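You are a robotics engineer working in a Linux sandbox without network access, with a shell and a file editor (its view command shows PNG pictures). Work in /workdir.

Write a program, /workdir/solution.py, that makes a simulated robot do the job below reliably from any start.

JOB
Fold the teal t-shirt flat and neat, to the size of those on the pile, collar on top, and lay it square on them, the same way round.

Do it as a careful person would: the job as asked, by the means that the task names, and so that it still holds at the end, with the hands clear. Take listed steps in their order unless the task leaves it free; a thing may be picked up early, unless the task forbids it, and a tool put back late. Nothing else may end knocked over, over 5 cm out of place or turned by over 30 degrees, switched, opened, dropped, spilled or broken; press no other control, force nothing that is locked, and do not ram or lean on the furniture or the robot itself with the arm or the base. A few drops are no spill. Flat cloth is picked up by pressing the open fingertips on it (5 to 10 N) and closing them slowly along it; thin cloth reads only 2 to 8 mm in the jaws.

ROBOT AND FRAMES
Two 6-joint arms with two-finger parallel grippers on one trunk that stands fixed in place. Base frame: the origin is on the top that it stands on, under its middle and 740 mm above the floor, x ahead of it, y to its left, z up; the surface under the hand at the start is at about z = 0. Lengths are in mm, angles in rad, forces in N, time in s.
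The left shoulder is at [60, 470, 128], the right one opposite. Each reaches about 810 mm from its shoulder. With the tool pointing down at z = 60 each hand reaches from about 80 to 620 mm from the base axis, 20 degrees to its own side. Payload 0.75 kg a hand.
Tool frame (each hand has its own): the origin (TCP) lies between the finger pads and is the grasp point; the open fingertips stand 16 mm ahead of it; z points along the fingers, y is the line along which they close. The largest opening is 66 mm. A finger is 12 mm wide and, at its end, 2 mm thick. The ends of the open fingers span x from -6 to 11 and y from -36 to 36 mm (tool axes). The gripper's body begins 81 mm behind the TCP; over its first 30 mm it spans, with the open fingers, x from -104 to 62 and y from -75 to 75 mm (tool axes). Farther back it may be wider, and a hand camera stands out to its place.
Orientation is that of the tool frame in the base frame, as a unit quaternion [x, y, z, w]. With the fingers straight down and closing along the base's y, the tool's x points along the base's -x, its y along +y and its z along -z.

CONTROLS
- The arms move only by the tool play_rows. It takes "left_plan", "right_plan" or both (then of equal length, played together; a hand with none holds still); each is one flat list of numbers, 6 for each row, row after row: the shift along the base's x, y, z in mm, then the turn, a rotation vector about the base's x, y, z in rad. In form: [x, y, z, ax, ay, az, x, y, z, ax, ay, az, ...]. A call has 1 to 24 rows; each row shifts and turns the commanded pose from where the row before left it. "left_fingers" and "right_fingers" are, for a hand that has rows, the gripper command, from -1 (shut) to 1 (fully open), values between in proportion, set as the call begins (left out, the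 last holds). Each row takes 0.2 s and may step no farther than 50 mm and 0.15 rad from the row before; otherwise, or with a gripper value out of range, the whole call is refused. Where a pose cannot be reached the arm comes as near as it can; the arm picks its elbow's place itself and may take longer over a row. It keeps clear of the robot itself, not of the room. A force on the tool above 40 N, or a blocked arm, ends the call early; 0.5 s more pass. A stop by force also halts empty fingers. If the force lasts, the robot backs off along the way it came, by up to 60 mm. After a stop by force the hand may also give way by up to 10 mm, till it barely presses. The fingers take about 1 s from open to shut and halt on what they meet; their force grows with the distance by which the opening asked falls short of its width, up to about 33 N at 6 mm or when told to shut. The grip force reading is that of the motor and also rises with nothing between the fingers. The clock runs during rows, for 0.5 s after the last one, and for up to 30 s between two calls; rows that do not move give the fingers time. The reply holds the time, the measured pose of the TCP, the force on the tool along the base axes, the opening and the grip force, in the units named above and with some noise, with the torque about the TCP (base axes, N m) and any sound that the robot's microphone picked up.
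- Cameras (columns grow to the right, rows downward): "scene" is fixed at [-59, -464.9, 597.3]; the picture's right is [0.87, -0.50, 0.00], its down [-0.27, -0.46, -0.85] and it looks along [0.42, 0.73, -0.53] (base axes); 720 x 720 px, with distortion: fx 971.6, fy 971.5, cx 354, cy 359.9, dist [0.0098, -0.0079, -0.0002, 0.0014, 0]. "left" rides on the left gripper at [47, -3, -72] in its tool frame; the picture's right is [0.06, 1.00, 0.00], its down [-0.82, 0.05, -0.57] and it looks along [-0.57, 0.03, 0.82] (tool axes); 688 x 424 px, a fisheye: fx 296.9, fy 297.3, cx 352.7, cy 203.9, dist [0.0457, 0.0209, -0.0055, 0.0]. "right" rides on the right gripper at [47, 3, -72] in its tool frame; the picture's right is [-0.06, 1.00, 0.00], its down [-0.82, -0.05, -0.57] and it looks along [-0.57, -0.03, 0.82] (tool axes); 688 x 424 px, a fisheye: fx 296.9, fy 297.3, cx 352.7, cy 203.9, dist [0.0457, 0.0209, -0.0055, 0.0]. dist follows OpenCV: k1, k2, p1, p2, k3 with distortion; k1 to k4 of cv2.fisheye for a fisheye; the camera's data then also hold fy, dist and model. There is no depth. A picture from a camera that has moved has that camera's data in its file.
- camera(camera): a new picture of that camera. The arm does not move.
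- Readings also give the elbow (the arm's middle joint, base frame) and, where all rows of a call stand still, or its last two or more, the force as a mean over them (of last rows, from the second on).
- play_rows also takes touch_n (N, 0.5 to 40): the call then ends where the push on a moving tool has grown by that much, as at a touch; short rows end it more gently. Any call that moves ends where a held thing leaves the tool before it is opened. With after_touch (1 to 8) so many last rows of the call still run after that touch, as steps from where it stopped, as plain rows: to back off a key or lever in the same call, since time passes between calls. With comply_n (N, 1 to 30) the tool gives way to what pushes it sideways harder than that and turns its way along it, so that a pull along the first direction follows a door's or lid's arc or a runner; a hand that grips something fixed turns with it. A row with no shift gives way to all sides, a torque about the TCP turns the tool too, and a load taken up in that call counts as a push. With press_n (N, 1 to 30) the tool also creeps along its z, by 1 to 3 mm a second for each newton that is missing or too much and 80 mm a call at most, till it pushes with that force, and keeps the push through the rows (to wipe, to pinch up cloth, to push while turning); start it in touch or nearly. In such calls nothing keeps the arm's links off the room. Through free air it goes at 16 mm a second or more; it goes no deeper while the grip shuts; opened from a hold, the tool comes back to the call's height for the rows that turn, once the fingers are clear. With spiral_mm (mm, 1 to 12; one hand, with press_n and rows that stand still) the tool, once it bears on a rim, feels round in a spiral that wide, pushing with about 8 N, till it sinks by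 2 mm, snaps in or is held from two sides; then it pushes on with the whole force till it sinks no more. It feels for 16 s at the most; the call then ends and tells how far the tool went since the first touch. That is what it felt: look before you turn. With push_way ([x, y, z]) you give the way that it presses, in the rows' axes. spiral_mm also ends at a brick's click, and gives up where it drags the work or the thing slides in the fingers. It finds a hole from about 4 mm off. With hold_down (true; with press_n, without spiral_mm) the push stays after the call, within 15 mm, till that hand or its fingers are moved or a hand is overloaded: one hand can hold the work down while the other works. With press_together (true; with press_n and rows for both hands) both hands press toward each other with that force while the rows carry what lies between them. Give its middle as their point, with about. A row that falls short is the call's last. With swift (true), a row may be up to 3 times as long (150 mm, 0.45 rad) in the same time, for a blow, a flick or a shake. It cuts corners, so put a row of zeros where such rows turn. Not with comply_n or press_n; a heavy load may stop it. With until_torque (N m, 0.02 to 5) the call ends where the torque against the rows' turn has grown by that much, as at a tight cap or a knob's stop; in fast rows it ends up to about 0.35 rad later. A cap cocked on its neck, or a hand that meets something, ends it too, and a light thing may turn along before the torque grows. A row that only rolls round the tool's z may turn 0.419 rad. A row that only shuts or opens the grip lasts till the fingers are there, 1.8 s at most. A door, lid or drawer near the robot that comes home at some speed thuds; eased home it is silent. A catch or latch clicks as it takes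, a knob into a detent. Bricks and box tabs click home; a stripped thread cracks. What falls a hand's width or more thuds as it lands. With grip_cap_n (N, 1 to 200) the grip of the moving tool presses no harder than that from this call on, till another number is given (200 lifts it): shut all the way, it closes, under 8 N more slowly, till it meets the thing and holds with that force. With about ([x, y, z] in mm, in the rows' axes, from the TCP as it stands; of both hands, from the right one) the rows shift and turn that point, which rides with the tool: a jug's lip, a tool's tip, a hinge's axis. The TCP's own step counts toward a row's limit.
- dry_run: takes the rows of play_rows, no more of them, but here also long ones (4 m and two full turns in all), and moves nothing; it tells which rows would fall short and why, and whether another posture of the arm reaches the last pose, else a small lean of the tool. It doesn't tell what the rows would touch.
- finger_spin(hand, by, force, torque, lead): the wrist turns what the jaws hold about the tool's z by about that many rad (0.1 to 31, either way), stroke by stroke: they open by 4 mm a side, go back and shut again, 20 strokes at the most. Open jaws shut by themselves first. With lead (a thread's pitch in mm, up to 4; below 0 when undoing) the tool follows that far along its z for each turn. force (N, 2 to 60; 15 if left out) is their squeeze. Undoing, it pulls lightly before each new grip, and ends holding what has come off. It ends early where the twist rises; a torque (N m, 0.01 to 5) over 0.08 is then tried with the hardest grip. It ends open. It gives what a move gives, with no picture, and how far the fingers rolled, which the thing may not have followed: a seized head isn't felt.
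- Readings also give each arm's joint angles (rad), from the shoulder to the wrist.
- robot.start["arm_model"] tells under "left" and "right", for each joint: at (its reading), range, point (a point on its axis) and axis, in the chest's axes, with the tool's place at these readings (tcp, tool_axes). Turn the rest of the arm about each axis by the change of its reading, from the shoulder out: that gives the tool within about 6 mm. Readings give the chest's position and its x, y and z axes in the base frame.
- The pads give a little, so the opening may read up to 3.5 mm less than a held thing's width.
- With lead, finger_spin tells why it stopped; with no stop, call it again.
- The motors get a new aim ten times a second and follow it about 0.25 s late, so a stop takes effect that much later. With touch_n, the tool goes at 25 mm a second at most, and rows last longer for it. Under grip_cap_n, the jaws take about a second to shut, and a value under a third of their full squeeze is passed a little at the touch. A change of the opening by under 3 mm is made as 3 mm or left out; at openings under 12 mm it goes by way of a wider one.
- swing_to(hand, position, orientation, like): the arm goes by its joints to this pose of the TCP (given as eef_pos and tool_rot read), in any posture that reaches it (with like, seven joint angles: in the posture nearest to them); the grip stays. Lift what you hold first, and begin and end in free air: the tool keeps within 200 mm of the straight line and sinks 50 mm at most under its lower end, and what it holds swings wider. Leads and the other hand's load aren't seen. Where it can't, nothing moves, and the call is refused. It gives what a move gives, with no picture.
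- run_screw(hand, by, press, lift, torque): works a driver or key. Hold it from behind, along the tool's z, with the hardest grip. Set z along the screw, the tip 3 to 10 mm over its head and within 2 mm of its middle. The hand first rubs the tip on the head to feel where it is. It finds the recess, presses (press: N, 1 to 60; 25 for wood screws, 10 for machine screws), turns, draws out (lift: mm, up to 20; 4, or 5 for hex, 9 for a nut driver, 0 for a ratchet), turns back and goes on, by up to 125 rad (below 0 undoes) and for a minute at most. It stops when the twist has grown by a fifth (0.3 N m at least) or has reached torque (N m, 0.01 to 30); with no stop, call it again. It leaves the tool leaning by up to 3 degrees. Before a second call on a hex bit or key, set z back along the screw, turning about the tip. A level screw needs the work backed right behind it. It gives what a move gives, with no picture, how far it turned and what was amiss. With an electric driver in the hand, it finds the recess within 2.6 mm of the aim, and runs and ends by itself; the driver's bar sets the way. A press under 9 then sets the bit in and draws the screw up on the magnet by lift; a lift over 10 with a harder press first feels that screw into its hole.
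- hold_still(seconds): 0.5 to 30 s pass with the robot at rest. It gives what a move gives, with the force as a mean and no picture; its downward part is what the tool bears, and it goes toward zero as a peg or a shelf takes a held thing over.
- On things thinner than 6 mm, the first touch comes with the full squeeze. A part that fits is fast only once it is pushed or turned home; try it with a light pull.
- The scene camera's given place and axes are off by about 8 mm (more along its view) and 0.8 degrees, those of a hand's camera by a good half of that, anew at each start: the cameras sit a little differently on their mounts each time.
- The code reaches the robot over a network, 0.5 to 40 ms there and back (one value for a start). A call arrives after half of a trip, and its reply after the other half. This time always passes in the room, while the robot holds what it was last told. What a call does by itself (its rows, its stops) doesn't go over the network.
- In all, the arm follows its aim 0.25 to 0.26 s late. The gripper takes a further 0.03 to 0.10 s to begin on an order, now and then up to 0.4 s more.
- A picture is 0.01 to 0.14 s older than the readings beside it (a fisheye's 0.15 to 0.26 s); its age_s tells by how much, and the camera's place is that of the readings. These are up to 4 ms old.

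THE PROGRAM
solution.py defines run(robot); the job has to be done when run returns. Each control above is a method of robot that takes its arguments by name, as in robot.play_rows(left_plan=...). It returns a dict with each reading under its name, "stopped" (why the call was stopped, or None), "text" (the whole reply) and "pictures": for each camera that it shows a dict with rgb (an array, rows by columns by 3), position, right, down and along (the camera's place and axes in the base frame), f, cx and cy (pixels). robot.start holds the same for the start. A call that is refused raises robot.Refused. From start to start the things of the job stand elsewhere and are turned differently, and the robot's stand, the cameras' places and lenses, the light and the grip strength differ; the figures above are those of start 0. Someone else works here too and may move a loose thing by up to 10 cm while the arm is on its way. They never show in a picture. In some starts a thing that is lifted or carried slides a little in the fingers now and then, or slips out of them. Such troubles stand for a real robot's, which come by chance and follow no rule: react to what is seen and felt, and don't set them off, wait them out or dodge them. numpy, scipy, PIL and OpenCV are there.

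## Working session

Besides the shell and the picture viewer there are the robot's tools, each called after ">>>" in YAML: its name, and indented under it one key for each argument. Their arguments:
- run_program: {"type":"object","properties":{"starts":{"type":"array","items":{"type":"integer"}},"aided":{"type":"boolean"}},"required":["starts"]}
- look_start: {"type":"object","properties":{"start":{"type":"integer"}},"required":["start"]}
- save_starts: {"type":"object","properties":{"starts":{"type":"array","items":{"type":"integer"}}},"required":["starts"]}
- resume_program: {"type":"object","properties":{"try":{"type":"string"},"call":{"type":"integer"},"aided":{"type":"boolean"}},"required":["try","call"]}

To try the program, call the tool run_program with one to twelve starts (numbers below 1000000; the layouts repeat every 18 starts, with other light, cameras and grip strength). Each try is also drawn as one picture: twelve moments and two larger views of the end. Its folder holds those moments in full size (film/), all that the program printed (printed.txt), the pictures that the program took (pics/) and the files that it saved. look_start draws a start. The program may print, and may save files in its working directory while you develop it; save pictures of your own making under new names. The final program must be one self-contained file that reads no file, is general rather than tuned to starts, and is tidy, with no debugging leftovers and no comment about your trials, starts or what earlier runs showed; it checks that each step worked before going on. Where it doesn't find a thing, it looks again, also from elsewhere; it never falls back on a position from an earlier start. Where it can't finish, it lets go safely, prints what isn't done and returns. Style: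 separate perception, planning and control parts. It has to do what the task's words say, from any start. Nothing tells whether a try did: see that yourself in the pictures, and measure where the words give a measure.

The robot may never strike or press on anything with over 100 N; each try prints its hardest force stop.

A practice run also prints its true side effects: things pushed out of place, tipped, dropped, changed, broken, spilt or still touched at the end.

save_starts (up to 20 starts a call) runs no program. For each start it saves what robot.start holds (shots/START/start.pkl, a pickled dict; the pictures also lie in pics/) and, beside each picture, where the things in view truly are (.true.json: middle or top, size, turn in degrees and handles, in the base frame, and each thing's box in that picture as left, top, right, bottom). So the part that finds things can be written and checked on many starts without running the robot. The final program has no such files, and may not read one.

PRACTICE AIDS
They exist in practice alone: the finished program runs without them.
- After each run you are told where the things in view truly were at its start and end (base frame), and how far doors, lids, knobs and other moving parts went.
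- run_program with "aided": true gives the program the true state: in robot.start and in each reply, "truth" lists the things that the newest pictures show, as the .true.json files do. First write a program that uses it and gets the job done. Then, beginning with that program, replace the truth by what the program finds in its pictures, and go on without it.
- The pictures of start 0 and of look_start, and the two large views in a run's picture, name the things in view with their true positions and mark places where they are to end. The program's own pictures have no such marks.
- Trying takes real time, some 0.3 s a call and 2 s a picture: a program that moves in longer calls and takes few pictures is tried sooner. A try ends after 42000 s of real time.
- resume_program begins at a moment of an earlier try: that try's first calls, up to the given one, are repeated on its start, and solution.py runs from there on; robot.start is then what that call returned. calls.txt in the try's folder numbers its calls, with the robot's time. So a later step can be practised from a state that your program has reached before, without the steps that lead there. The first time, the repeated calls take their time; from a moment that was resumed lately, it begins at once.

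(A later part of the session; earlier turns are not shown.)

View /workdir/tmp/m.png

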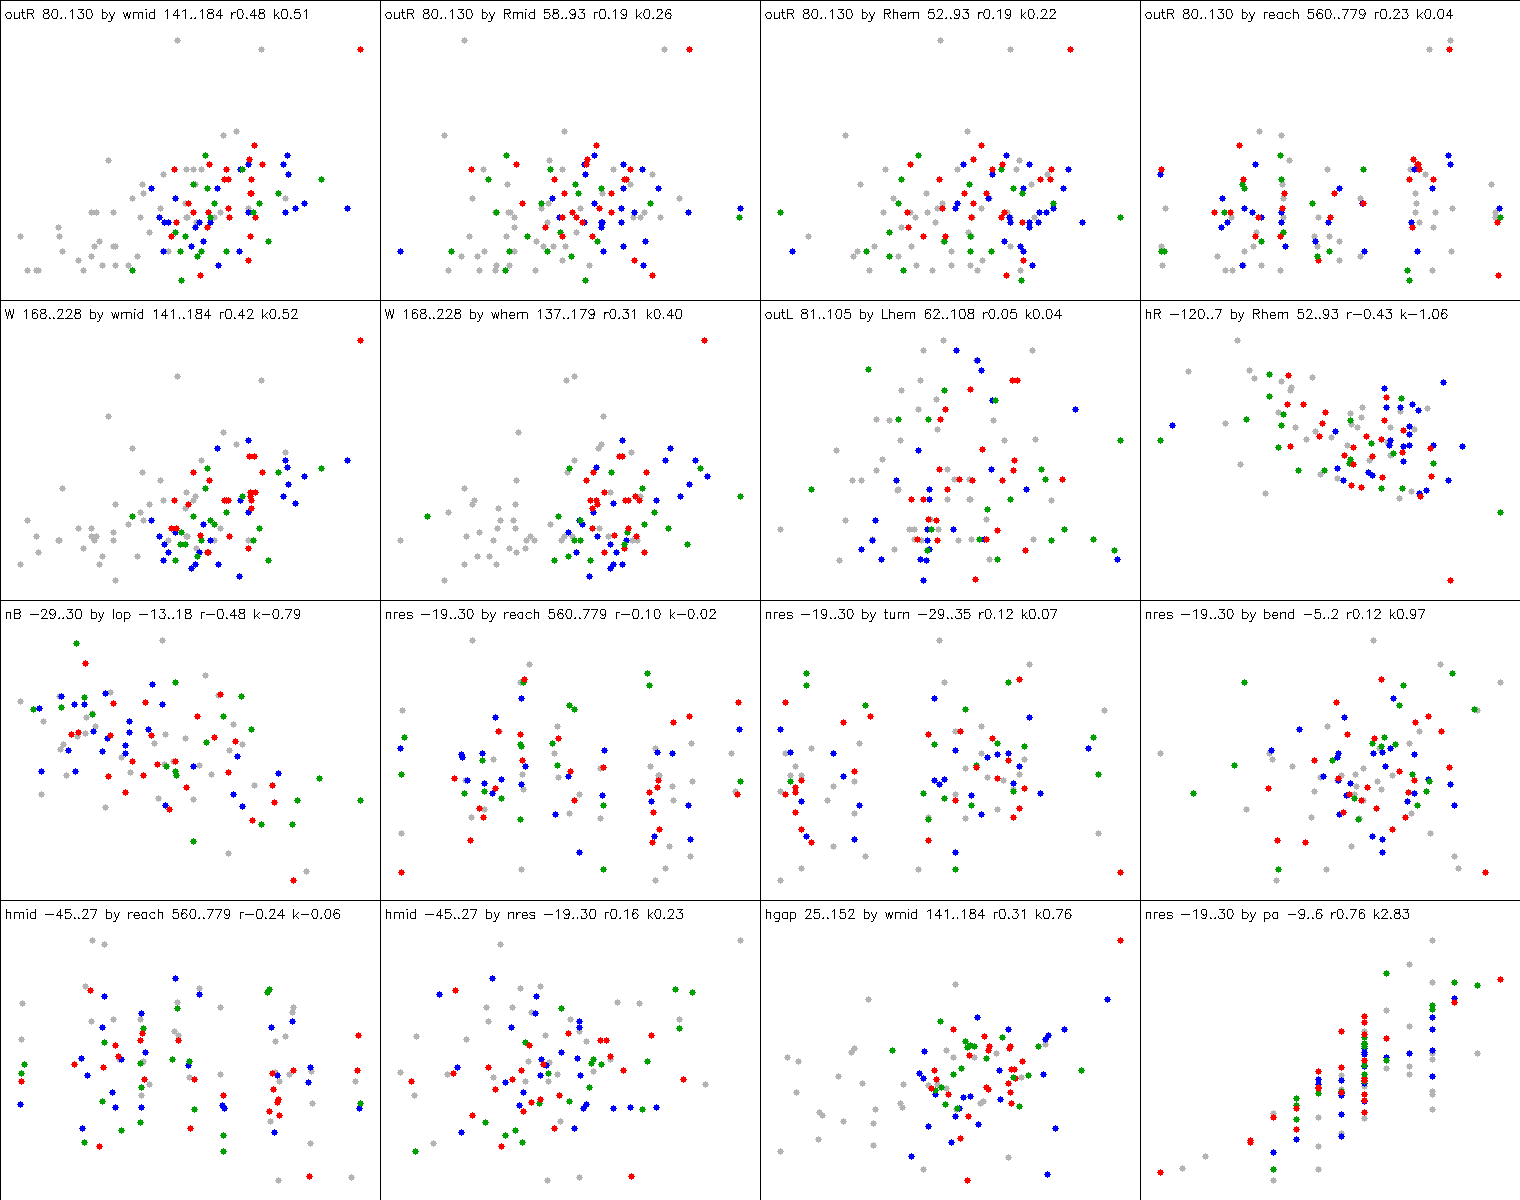

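```bash
cd /workdir; cmp solution.py dev/clean_040.py && echo same; wc solution.py
```

```text
same
 1568  9110 73322 solution.py
```

```bash
cd /workdir; sed -n 1,520p solution.py
```

```text
"""Fold the crumpled t-shirt like those on the pile and lay it on them.

The robot looks how the shirt lies, does the step that this calls for, and looks again. The steps are:
stretch it by its sleeves, lay it flat by its hem, fold both sides under, crease these folds, fold it in half onto
the pile, and pat it flat there.

Lengths are in mm, angles in degrees, all in the base frame unless said otherwise.
"""
import itertools
import math
from contextlib import suppress
from dataclasses import dataclass, field, replace

import cv2
import numpy as np
from scipy import ndimage
from scipy.optimize import least_squares
from scipy.spatial.transform import Rotation as Rot

HANDS = ('left', 'right')
TIP = 16.0  # the fingertips stand this far ahead of the TCP
FULL_OPENING = 66.0
UP = np.array([0.0, 0.0, 1.0])
BODY_LENGTH, HALF_BODY, HALF_SPAN, SHIRT_AREA = 425.0, 157.0, 240.0, 148000.0  # of the shirt lying open
FOLDED_HEIGHT = 22.0
FLARE = 6.0  # the side folds widen while they hang, so they are made that far inside the pile's edges
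CAUTIOUS_REACH = 530.0  # no hand goes farther ahead till it is seen how much room there is


class Trouble(Exception):
    """A step did not work out; the job goes on from a new look."""


class Slip(Trouble):
    """The shirt has left a hand in the air."""


def unit(v):
    return np.asarray(v, float) / (np.linalg.norm(v, axis=-1, keepdims=True) + 1e-9)


def dot(a, b):
    return (a * b).sum(-1)


def heading(v):
    return math.degrees(math.atan2(v[1], v[0]))


def towards(angle):
    return np.array([math.cos(math.radians(angle)), math.sin(math.radians(angle))])


def left_of(v):
    return np.array([-v[1], v[0]])


def wrap(angle):
    return (angle + 180) % 360 - 180


def distance(a, b):
    return float(np.linalg.norm(np.subtract(a, b)))


@dataclass
class Frame:
    """A place and a direction on the table: a ahead along it, b to its left."""
    origin: np.ndarray
    angle: float

    @classmethod
    def across(cls, left, right):
        return cls((left + right) / 2, wrap(heading(left - right) - 90))

    @property
    def ahead(self):
        return towards(self.angle)

    @property
    def left(self):
        return left_of(self.ahead)

    def point(self, a, b=0.0):
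        return self.origin + np.multiply.outer(a, self.ahead) + np.multiply.outer(b, self.left)

    def at(self, a, b=0.0, turn=0.0):
        return Frame(self.point(a, b), self.angle + turn)

    def local(self, points):
        return (np.asarray(points)[..., :2] - self.origin) @ np.c_[self.ahead, self.left]


BASE = Frame(np.zeros(2), 0.0)


@dataclass
class Pile:
    """The top shirt of the pile; its frame lies in its middle and points to the collar."""
    frame: Frame
    length: float
    width: float
    top: float
    look: np.ndarray = None  # where it has ink


@dataclass
class Room:
    """What is known of the surroundings; the wall's frame lies at its foot and points into it."""
    table: float = 0.0
    wall: Frame = field(default_factory=lambda: BASE.at(CAUTIOUS_REACH))
    pile: Pile = None


# ---------------------------------------------------------------- the arms' geometry

SHOULDER = {'left': np.array([60.0, 470.0, 128.0]), 'right': np.array([60.0, -470.0, 128.0])}
UPPER_ARM, FOREARM, WRIST = 305.9, 300.0, 199.8
SOFTNESS = np.radians([0.35, 0.23]) / 1000  # of shoulder and elbow, in rad per N mm
FRICTION = np.array([1700.0, 850.0])  # N mm
HAND_WEIGHT = 7.0  # N


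def arm_links(hand, tcp, fingers):
    """Elbow, wrist and the elbow's axis, for TCP places and directions of the fingers."""
    wrist = tcp - WRIST * fingers
    reach = wrist - SHOULDER[hand]
    span = np.clip(np.linalg.norm(reach, axis=-1, keepdims=True), 50, UPPER_ARM + FOREARM - 0.01)
    along = (UPPER_ARM ** 2 - FOREARM ** 2 + span ** 2) / (2 * span)
    hinge = unit(np.cross(UP, reach))
    elbow = SHOULDER[hand] + along * unit(reach) + np.sqrt(UPPER_ARM ** 2 - along ** 2) * np.cross(unit(reach), hinge)
    return elbow, wrist, hinge


def turn_joints(hand, tcp, tool, angles):
    """Where the tool gets to when the six joints turn on by these angles."""
    fingers = tool.apply(UP)
    elbow, wrist, hinge = arm_links(hand, tcp, fingers)
    forearm = unit(wrist - elbow)
    joints = [(SHOULDER[hand], UP), (SHOULDER[hand], hinge), (elbow, hinge),
              (wrist, forearm), (wrist, unit(np.cross(forearm, fingers))), (wrist, fingers)]
    for (point, axis), angle in zip(joints[::-1], angles[::-1]):
        turn = Rot.from_rotvec(axis * angle, degrees=True)
        tcp, tool = point + turn.apply(tcp - point), turn * tool
    return tcp, tool


def trailing(hand, tcp, fingers, force):
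    """How far the tool will lie off its command along a track; force is the reading where the track begins."""
    elbow, wrist, hinge = arm_links(hand, tcp, fingers)
    joints = np.stack([np.broadcast_to(SHOULDER[hand], elbow.shape), elbow], 1)
    wrist_levers, tcp_levers = (np.cross(hinge[:, None], p[:, None] - joints) for p in (wrist, tcp))
    upper, fore = unit(elbow - SHOULDER[hand]), unit(wrist - elbow)
    angles = np.c_[np.arctan2(dot(upper, np.cross(hinge, UP)), upper[:, 2]), np.arccos(dot(upper, fore))]
    torques = [wrist_levers[0] @ force]
    for turn in np.diff(angles, axis=0):
        torques.append(np.clip(torques[-1] - turn / SOFTNESS, -FRICTION, FRICTION))
    return np.einsum('nj,nji->ni', SOFTNESS * (torques - HAND_WEIGHT * wrist_levers[..., 2]), tcp_levers)


# ---------------------------------------------------------------- perception: cameras

FINGER_CORNERS = np.array([[6.0, -33.5, TIP], [6.0, 33.5, TIP]])  # of the open fingers, in tool axes
LENS_RADIUS = 330.0  # px


@dataclass
class View:
    """A hand camera's picture, with the camera's pose and the tool's."""
    hand: str
    rgb: np.ndarray
    position: np.ndarray
    axes: np.ndarray
    lens: dict
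    tcp: np.ndarray
    tool: Rot
    clear: np.ndarray = None

    @classmethod
    def of(cls, hand, picture, tcp, tool):
        lens = {k: picture[k] for k in ('f', 'fy', 'cx', 'cy', 'dist')}
        axes = np.array([picture[k] for k in ('right', 'down', 'along')])
        return cls(hand, picture['rgb'], np.array(picture['position']), axes, lens, tcp, tool)

    def pixels(self, points):
        lens = self.lens
        x, y, z = np.moveaxis((points - self.position) @ self.axes.T, -1, 0)
        out = np.hypot(x, y) + 1e-9
        angle = np.minimum(np.arctan2(out, z), 1.4)
        scale = angle * np.polyval(np.r_[lens['dist'][::-1], 1], angle ** 2) / out
        return np.stack([lens['f'] * x * scale + lens['cx'], lens['fy'] * y * scale + lens['cy']], -1)

    def sample(self, image, points):
        uv = self.pixels(points).astype(np.float32)
        return cv2.remap(image, uv[..., 0], uv[..., 1], cv2.INTER_LINEAR)


@dataclass
class Mount:
    """What is learnt about a hand's camera and the arm that carries it."""
    clear: np.ndarray  # the pixels that the fingers leave free
    tint: float  # the table's tealness
    shift: np.ndarray  # of the camera, in tool axes
    turn: np.ndarray = field(default_factory=lambda: np.zeros(3))  # of the camera, in tool axes
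    offsets: np.ndarray = field(default_factory=lambda: np.zeros(6))  # of the joints from their readings

    def corrected(self, view):
        tcp, tool = turn_joints(view.hand, view.tcp, view.tool, self.offsets)
        to_tool = view.tool.inv()
        return replace(view, position=tcp + tool.apply(to_tool.apply(view.position - view.tcp) + self.shift),
                       axes=(tool * Rot.from_rotvec(self.turn, degrees=True) * to_tool).apply(view.axes),
                       tcp=tcp, tool=tool, clear=self.clear)


def tealness(rgb):
    red, green = rgb[..., 0].astype(np.float32), rgb[..., 1].astype(np.float32)
    return (green - red) / (green + red + 15)


def find_mount(views):
    """Measures the mount by the fingertips: they are what stays dark in all views of one camera."""
    first = views[0]
    greens = [cv2.GaussianBlur(v.rgb[..., 1].astype(np.float32), (0, 0), 0.7) for v in views]
    light = np.max([g / np.median(g[20:260, 270:440]) for g in greens], 0)
    corners = first.tcp + first.tool.apply(FINGER_CORNERS)
    row, col = np.indices(light.shape)
    clear = (np.hypot(col - first.lens['cx'], row - first.lens['cy']) < LENS_RADIUS).astype(np.uint8)
    seen = []
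    for (u, v), outward in zip(first.pixels(corners), (-1, 1)):
        near = np.hypot(col - u - 10 * outward, row - v - 10) < 48
        level = np.mean(np.percentile(light[near], [12, 60]))
        labels, _ = ndimage.label(ndimage.binary_opening(near & (light < level), iterations=1))
        finger = labels == 1 + np.argmax(np.bincount(labels.ravel())[1:])
        reach = np.where(finger, -row - 0.7 * outward * col, -np.inf)
        corner = np.array(np.unravel_index(reach.argmax(), reach.shape)[::-1], float)
        seen.append(corner)
        outline = np.array([[-5, -6], [-10, 28], [38, 300], [400, 300], [400, 48], [145, 46]]) * [outward, 1] + corner
        cv2.fillPoly(clear, [outline.astype(np.int32)], 0)

    def misses(shift):
        return np.r_[(first.pixels(corners - first.tool.apply(shift)) - seen).ravel(), shift / 4]

    table = np.concatenate([tealness(v.rgb)[20:260, 270:440].ravel() for v in views])
    return Mount(clear, float(np.median(table[table < 0.12])), least_squares(misses, np.zeros(3)).x)


def landmarks(view, height=30.0):
    """Small features of a view, as their rough places and their descriptors."""
    chart = Chart.around(BASE.at(250), 720, 1000, 1.0)
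    points = chart.points(height)
    grey = view.sample(cv2.cvtColor(view.rgb, cv2.COLOR_RGB2GRAY), points)
    usable = cv2.erode(view.sample(view.clear, points), np.ones((9, 9)))
    sift = cv2.SIFT_create(contrastThreshold=0.008)
    spots = list({(round(k.pt[0]), round(k.pt[1])): k for k in sift.detect(grey, usable)}.values())
    for spot in spots:
        spot.angle = 0
    spots, descriptors = sift.compute(grey, spots)
    places = chart.place(np.array([k.pt[::-1] for k in spots]).reshape(-1, 2))
    return np.c_[places, np.full(len(places), height)], descriptors


def match_landmarks(views):
    """Pairs of rays (in their cameras' axes) that show the same feature, with the numbers of their views."""
    found = [landmarks(v) for v in views]
    rays = [unit(places - v.position) @ v.axes.T for v, (places, _) in zip(views, found)]
    pairs = []
    for (i, (places_i, looks_i)), (j, (places_j, looks_j)) in itertools.combinations(enumerate(found), 2):
        if distance(views[i].position, views[j].position) < 50 or min(len(places_i), len(places_j)) < 2:
            continue
        for best, second in cv2.BFMatcher().knnMatch(looks_i, looks_j, k=2):
            a, b = best.queryIdx, best.trainIdx
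            if best.distance < 0.7 * second.distance and distance(places_i[a], places_j[b]) < 110:
                pairs.append((i, j, rays[i][a], rays[j][b]))
    if len(pairs) < 40:
        raise Trouble('the views have too little in common')
    return [np.array(column) for column in zip(*pairs)]


def cross_rays(views, pairs):
    """By how many pixels each pair of rays misses, and where they come closest."""
    first, second, rays_a, rays_b = pairs
    eyes, axes = np.array([v.position for v in views]), np.array([v.axes for v in views])
    a, b = np.einsum('ni,nij->nj', rays_a, axes[first]), np.einsum('ni,nij->nj', rays_b, axes[second])
    base = eyes[second] - eyes[first]
    miss = 150 * (dot(unit(np.cross(a, base)), b) - dot(unit(np.cross(b, base)), a))
    cos = dot(a, b)
    depth = (dot(base, a) - cos * dot(base, b)) / (1 - cos ** 2 + 1e-9)
    return miss, eyes[first] + a * depth[:, None]


def adjust_mounts(views, mounts):
    """The mounts with which the views agree best, and the places of the features in them."""
    pairs = match_landmarks([mounts[v.hand].corrected(v) for v in views])
    likely = np.array([0.5, 0.5, 0.5, 1.0, 0.5, 0.5, 2.5, 2.5, 2.5])

    def adjusted(x):
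        return {h: replace(mounts[h], turn=e[:3], offsets=e[3:]) for h, e in zip(HANDS, x.reshape(2, -1) * likely)}

    def crossed(x):
        trial = adjusted(x)
        return cross_rays([trial[v.hand].corrected(v) for v in views], pairs)

    def residuals(x, scale):
        miss = crossed(x)[0]
        return np.r_[np.sign(miss) * np.sqrt(np.log1p((miss / scale) ** 2)), x]

    x = np.zeros(2 * len(likely))
    for scale in (10, 4, 2, 1):
        x = least_squares(residuals, x, args=(scale,), max_nfev=8).x
    miss, places = crossed(x)
    return adjusted(x), places[abs(miss) < 1]


# ---------------------------------------------------------------- perception: the table from above

CLOTH = 0.17  # what is that much more teal than the table is cloth
LOOK_CELL = 2.0  # of the picture that is kept of the pile's print
WHOLE_PRINT = 0.7  # the least match of a print that lies open


@dataclass
class Chart:
    """A grid over the table; its rows run back from the frame's origin, its columns to the right."""
    frame: Frame
    shape: tuple
    cell: float

    @classmethod
    def around(cls, frame, length, width, cell):
        shape = int(length / cell) | 1, int(width / cell) | 1
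        return cls(frame.at(shape[0] // 2 * cell, shape[1] // 2 * cell), shape, cell)

    def place(self, index):
        return self.frame.point(-self.cell * index[..., 0], -self.cell * index[..., 1])

    def points(self, height=None):
        flat = self.place(np.moveaxis(np.indices(self.shape), 0, -1))
        return flat if height is None else np.dstack([flat, np.full(self.shape, height)])

    def sample(self, image, points):
        index = (-self.frame.local(points) / self.cell).astype(np.float32)
        values = ndimage.map_coordinates(image.astype(np.float32), np.moveaxis(index, -1, 0).reshape(2, -1), order=1)
        return values.reshape(index.shape[:-1])

    def disc(self, radius):
        size = int(2 * radius / self.cell) | 1
        return cv2.getStructuringElement(cv2.MORPH_ELLIPSE, (size, size))


TABLE_CHART = Chart.around(BASE.at(310, 40), 760, 1000, 2.0)


@dataclass
class Map:
    """A chart filled from pictures: their colours, how teal they are, and where anything was seen."""
    chart: Chart
    rgb: np.ndarray
    teal: np.ndarray
    known: np.ndarray

    @property
    def plain(self):
        """Cloth without print."""
        return self.known & (cv2.GaussianBlur(self.teal, (0, 0), 0.7) > CLOTH)

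    @property
    def cloth(self):
        """Cloth, with the print on it."""
        plain = cv2.morphologyEx(self.plain.astype(np.uint8), cv2.MORPH_OPEN, self.chart.disc(1.5))
        return ndimage.binary_fill_holes(plain)

    @property
    def ink(self):
        return self.cloth & self.known & (self.teal < CLOTH)


def hide_pile(view, room):
    """The view's clear pixels without those that the pile covers."""
    pile, clear = room.pile, view.clear.copy()
    a, b = pile.length / 2 + 14, pile.width / 2 + 14
    steps = np.linspace(-1, 1, 7)
    rim = np.concatenate([pile.frame.point(a * steps, s * b) for s in (-1, 1)] +
                         [pile.frame.point(s * a, b * steps) for s in (-1, 1)])
    box = np.concatenate([np.c_[rim, np.full(len(rim), z)] for z in (room.table, pile.top)])
    box = box[unit(box - view.position) @ view.axes[2] > 0.25]
    if len(box) > 2:
        cv2.fillConvexPoly(clear, cv2.convexHull(view.pixels(box).astype(np.int32)), 0)
    return clear


def draw_map(views, mounts, chart, height, room=None):
    """Each cell is taken from the view that sees it most steeply; with room, the pile and the wall are left out."""
    points = chart.points(height)
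    rgb, teal, best = np.zeros(chart.shape + (3,), np.uint8), np.zeros(chart.shape, np.float32), np.zeros(chart.shape)
    for view in views:
        clear = hide_pile(view, room) if room else view.clear
        steep = unit(view.position - points)[..., 2] * (view.sample(clear * 255, points) > 250)
        take = steep > best
        best[take] = steep[take]
        rgb[take] = view.sample(view.rgb, points)[take]
        teal[take] = tealness(rgb[take]) - mounts[view.hand].tint
    known = best > 0.3
    if room:
        known &= room.wall.local(points)[..., 0] < 5
    return Map(chart, rgb, teal * known, known)


def blob(mask, seed=None):
    """The connected part of mask that is largest, or that holds most of seed."""
    labels, count = ndimage.label(mask)
    sizes = np.bincount(labels[mask if seed is None else mask & seed], minlength=count + 1)
    if not sizes.any():
        raise Trouble('no cloth in view')
    return labels == sizes.argmax()


def find_wall(table_map):
    """The foot of the partition: the straight line beyond which the table's colour turns darker and bluer."""
    rgb = cv2.GaussianBlur(table_map.rgb.astype(np.float32), (0, 0), 1) + 10
    blue = np.log(rgb[..., 2]) - 2 * np.log(rgb[..., 0])
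    usable = cv2.erode((table_map.known & (table_map.teal < 0.25)).astype(np.uint8), table_map.chart.disc(6))
    ahead, along = np.meshgrid(np.arange(460.0, 720, 2), np.arange(-400.0, 450, 5), indexing='ij')
    best = (0.0, None)
    for angle in np.arange(-20, 20.1, 0.5):
        points = Frame(np.zeros(2), angle).point(ahead, along)
        value, valid = table_map.chart.sample(blue, points), table_map.chart.sample(usable, points) > 0.99
        step = (np.clip(value[5:] - value[:-5], -0.4, 0.4) * (valid[5:] & valid[:-5])).sum(1)
        if step.max() > best[0]:
            best = step.max(), Frame(towards(angle) * (ahead[step.argmax(), 0] + 5), angle)
    return best[1] if best[0] > 4 else None


# ---------------------------------------------------------------- perception: the pile and the shirt

def spread_of(mask, chart, frame):
    """Back, front, right and left edge of mask in frame; a side is where most of its length lies."""
    a, b = frame.local(chart.place(np.argwhere(mask))).T
    back, front = np.percentile(a, [0.3, 99.7])
    middle = (a > back + 0.2 * (front - back)) & (a < front - 0.2 * (front - back))
    right, left = np.percentile(b[middle], [1, 99]) + np.array([-0.01, 0.01]) * np.ptp(b[middle])
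    return back, front, right, left


def mirror_axis(mask, chart, angles):
    """The frame about whose axis mask is most nearly symmetric, and the part of it that is."""
    points = chart.place(np.argwhere(mask))[::3]

    def mirrored(angle):
        frame = Frame(points.mean(0), angle)
        a, b = frame.local(points).T
        return frame, chart.sample(mask, frame.point(a, -b)).mean()

    return max(map(mirrored, angles), key=lambda m: m[1])


def find_print_spot(table_map):
    """Where most ink lies together, and how much of it, in square mm."""
    cell = table_map.chart.cell
    ink = cv2.boxFilter(table_map.ink.astype(np.float32), -1, (int(130 / cell),) * 2, normalize=False)
    ink = cv2.GaussianBlur(ink, (0, 0), 15 / cell)
    return table_map.chart.place(np.array(np.unravel_index(ink.argmax(), ink.shape))), ink.max() * cell ** 2


def find_folded(top_map, top):
    """The folded shirt whose print shows whole; the print lies off its middle, away from the collar."""
    chart = top_map.chart
    spot, amount = find_print_spot(top_map)
    if amount < 1800:
        raise Trouble('no folded shirt in view')
    ink = top_map.ink & (np.linalg.norm(chart.points() - spot, axis=-1) < 95)
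    cloth = top_map.cloth.astype(np.uint8)
    core = blob(cv2.morphologyEx(cloth, cv2.MORPH_OPEN, chart.disc(45)) > 0, ink)
    shirt = blob((cv2.dilate(core.astype(np.uint8), chart.disc(26)) & cloth) > 0, ink)
    rough = heading(chart.place(np.argwhere(shirt)).mean(0) - chart.place(np.argwhere(ink)).mean(0))
    frame, _ = mirror_axis(shirt, chart, rough + np.arange(-20, 20.1, 0.5))
    back, front, right, left = spread_of(shirt, chart, frame)
    if front - back > 0.7 * BODY_LENGTH:
        raise Trouble('the print in view is not on a folded shirt')
    frame = frame.at((back + front) / 2, (right + left) / 2)
    look = chart.sample(ink, Chart.around(frame, front - back, left - right, LOOK_CELL).points())
    return Pile(frame, front - back, left - right, top, look)


def find_pile(views, mounts, features):
    """The pile, roughly; its height is that of the features on its print."""
    spot = find_print_spot(draw_map(views, mounts, TABLE_CHART, 50))[0]
    heights = features[np.linalg.norm(features[:, :2] - spot, axis=1) < 70, 2]
    if len(heights) < 5:
        raise Trouble('the height of the pile does not show')
    top = float(np.median(heights))
    return find_folded(draw_map(views, mounts, Chart.around(Frame(spot, 0), 400, 400, 1.5), top), top)


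def find_chest(table_map, pile):
    """Where the face of the pile's top shirt lies on this shirt, by their prints; None if its print is not open."""
    spot, amount = find_print_spot(table_map)
    if amount < 500:
        return None
    ink = cv2.GaussianBlur(table_map.ink.astype(np.float32), (0, 0), 2 / table_map.chart.cell)
    model = cv2.GaussianBlur(pile.look, (0, 0), 2 / LOOK_CELL)

    def match(angle):
        chart = Chart.around(Frame(spot, angle), pile.length + 200, pile.width + 140, LOOK_CELL)
        scores = cv2.matchTemplate(table_map.chart.sample(ink, chart.points()), model, cv2.TM_CCORR)
        index = np.array(np.unravel_index(scores.argmax(), scores.shape)) + np.array(model.shape) // 2
        return scores.max() / (model ** 2).sum(), Frame(chart.place(index), wrap(angle))

    rough = max(map(match, np.arange(0, 360, 6.0)), key=lambda m: m[0])[1].angle
    score, frame = max(map(match, rough + np.arange(-5, 5.1, 1)), key=lambda m: m[0])
    return frame if score > WHOLE_PRINT else None


@dataclass
class Shirt:
    """The loose shirt as it lies."""
    map: Map
    mask: np.ndarray
    ink: np.ndarray = None
    unmoved: int = 0  # so many surveys in a row have found it lying like this before
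```

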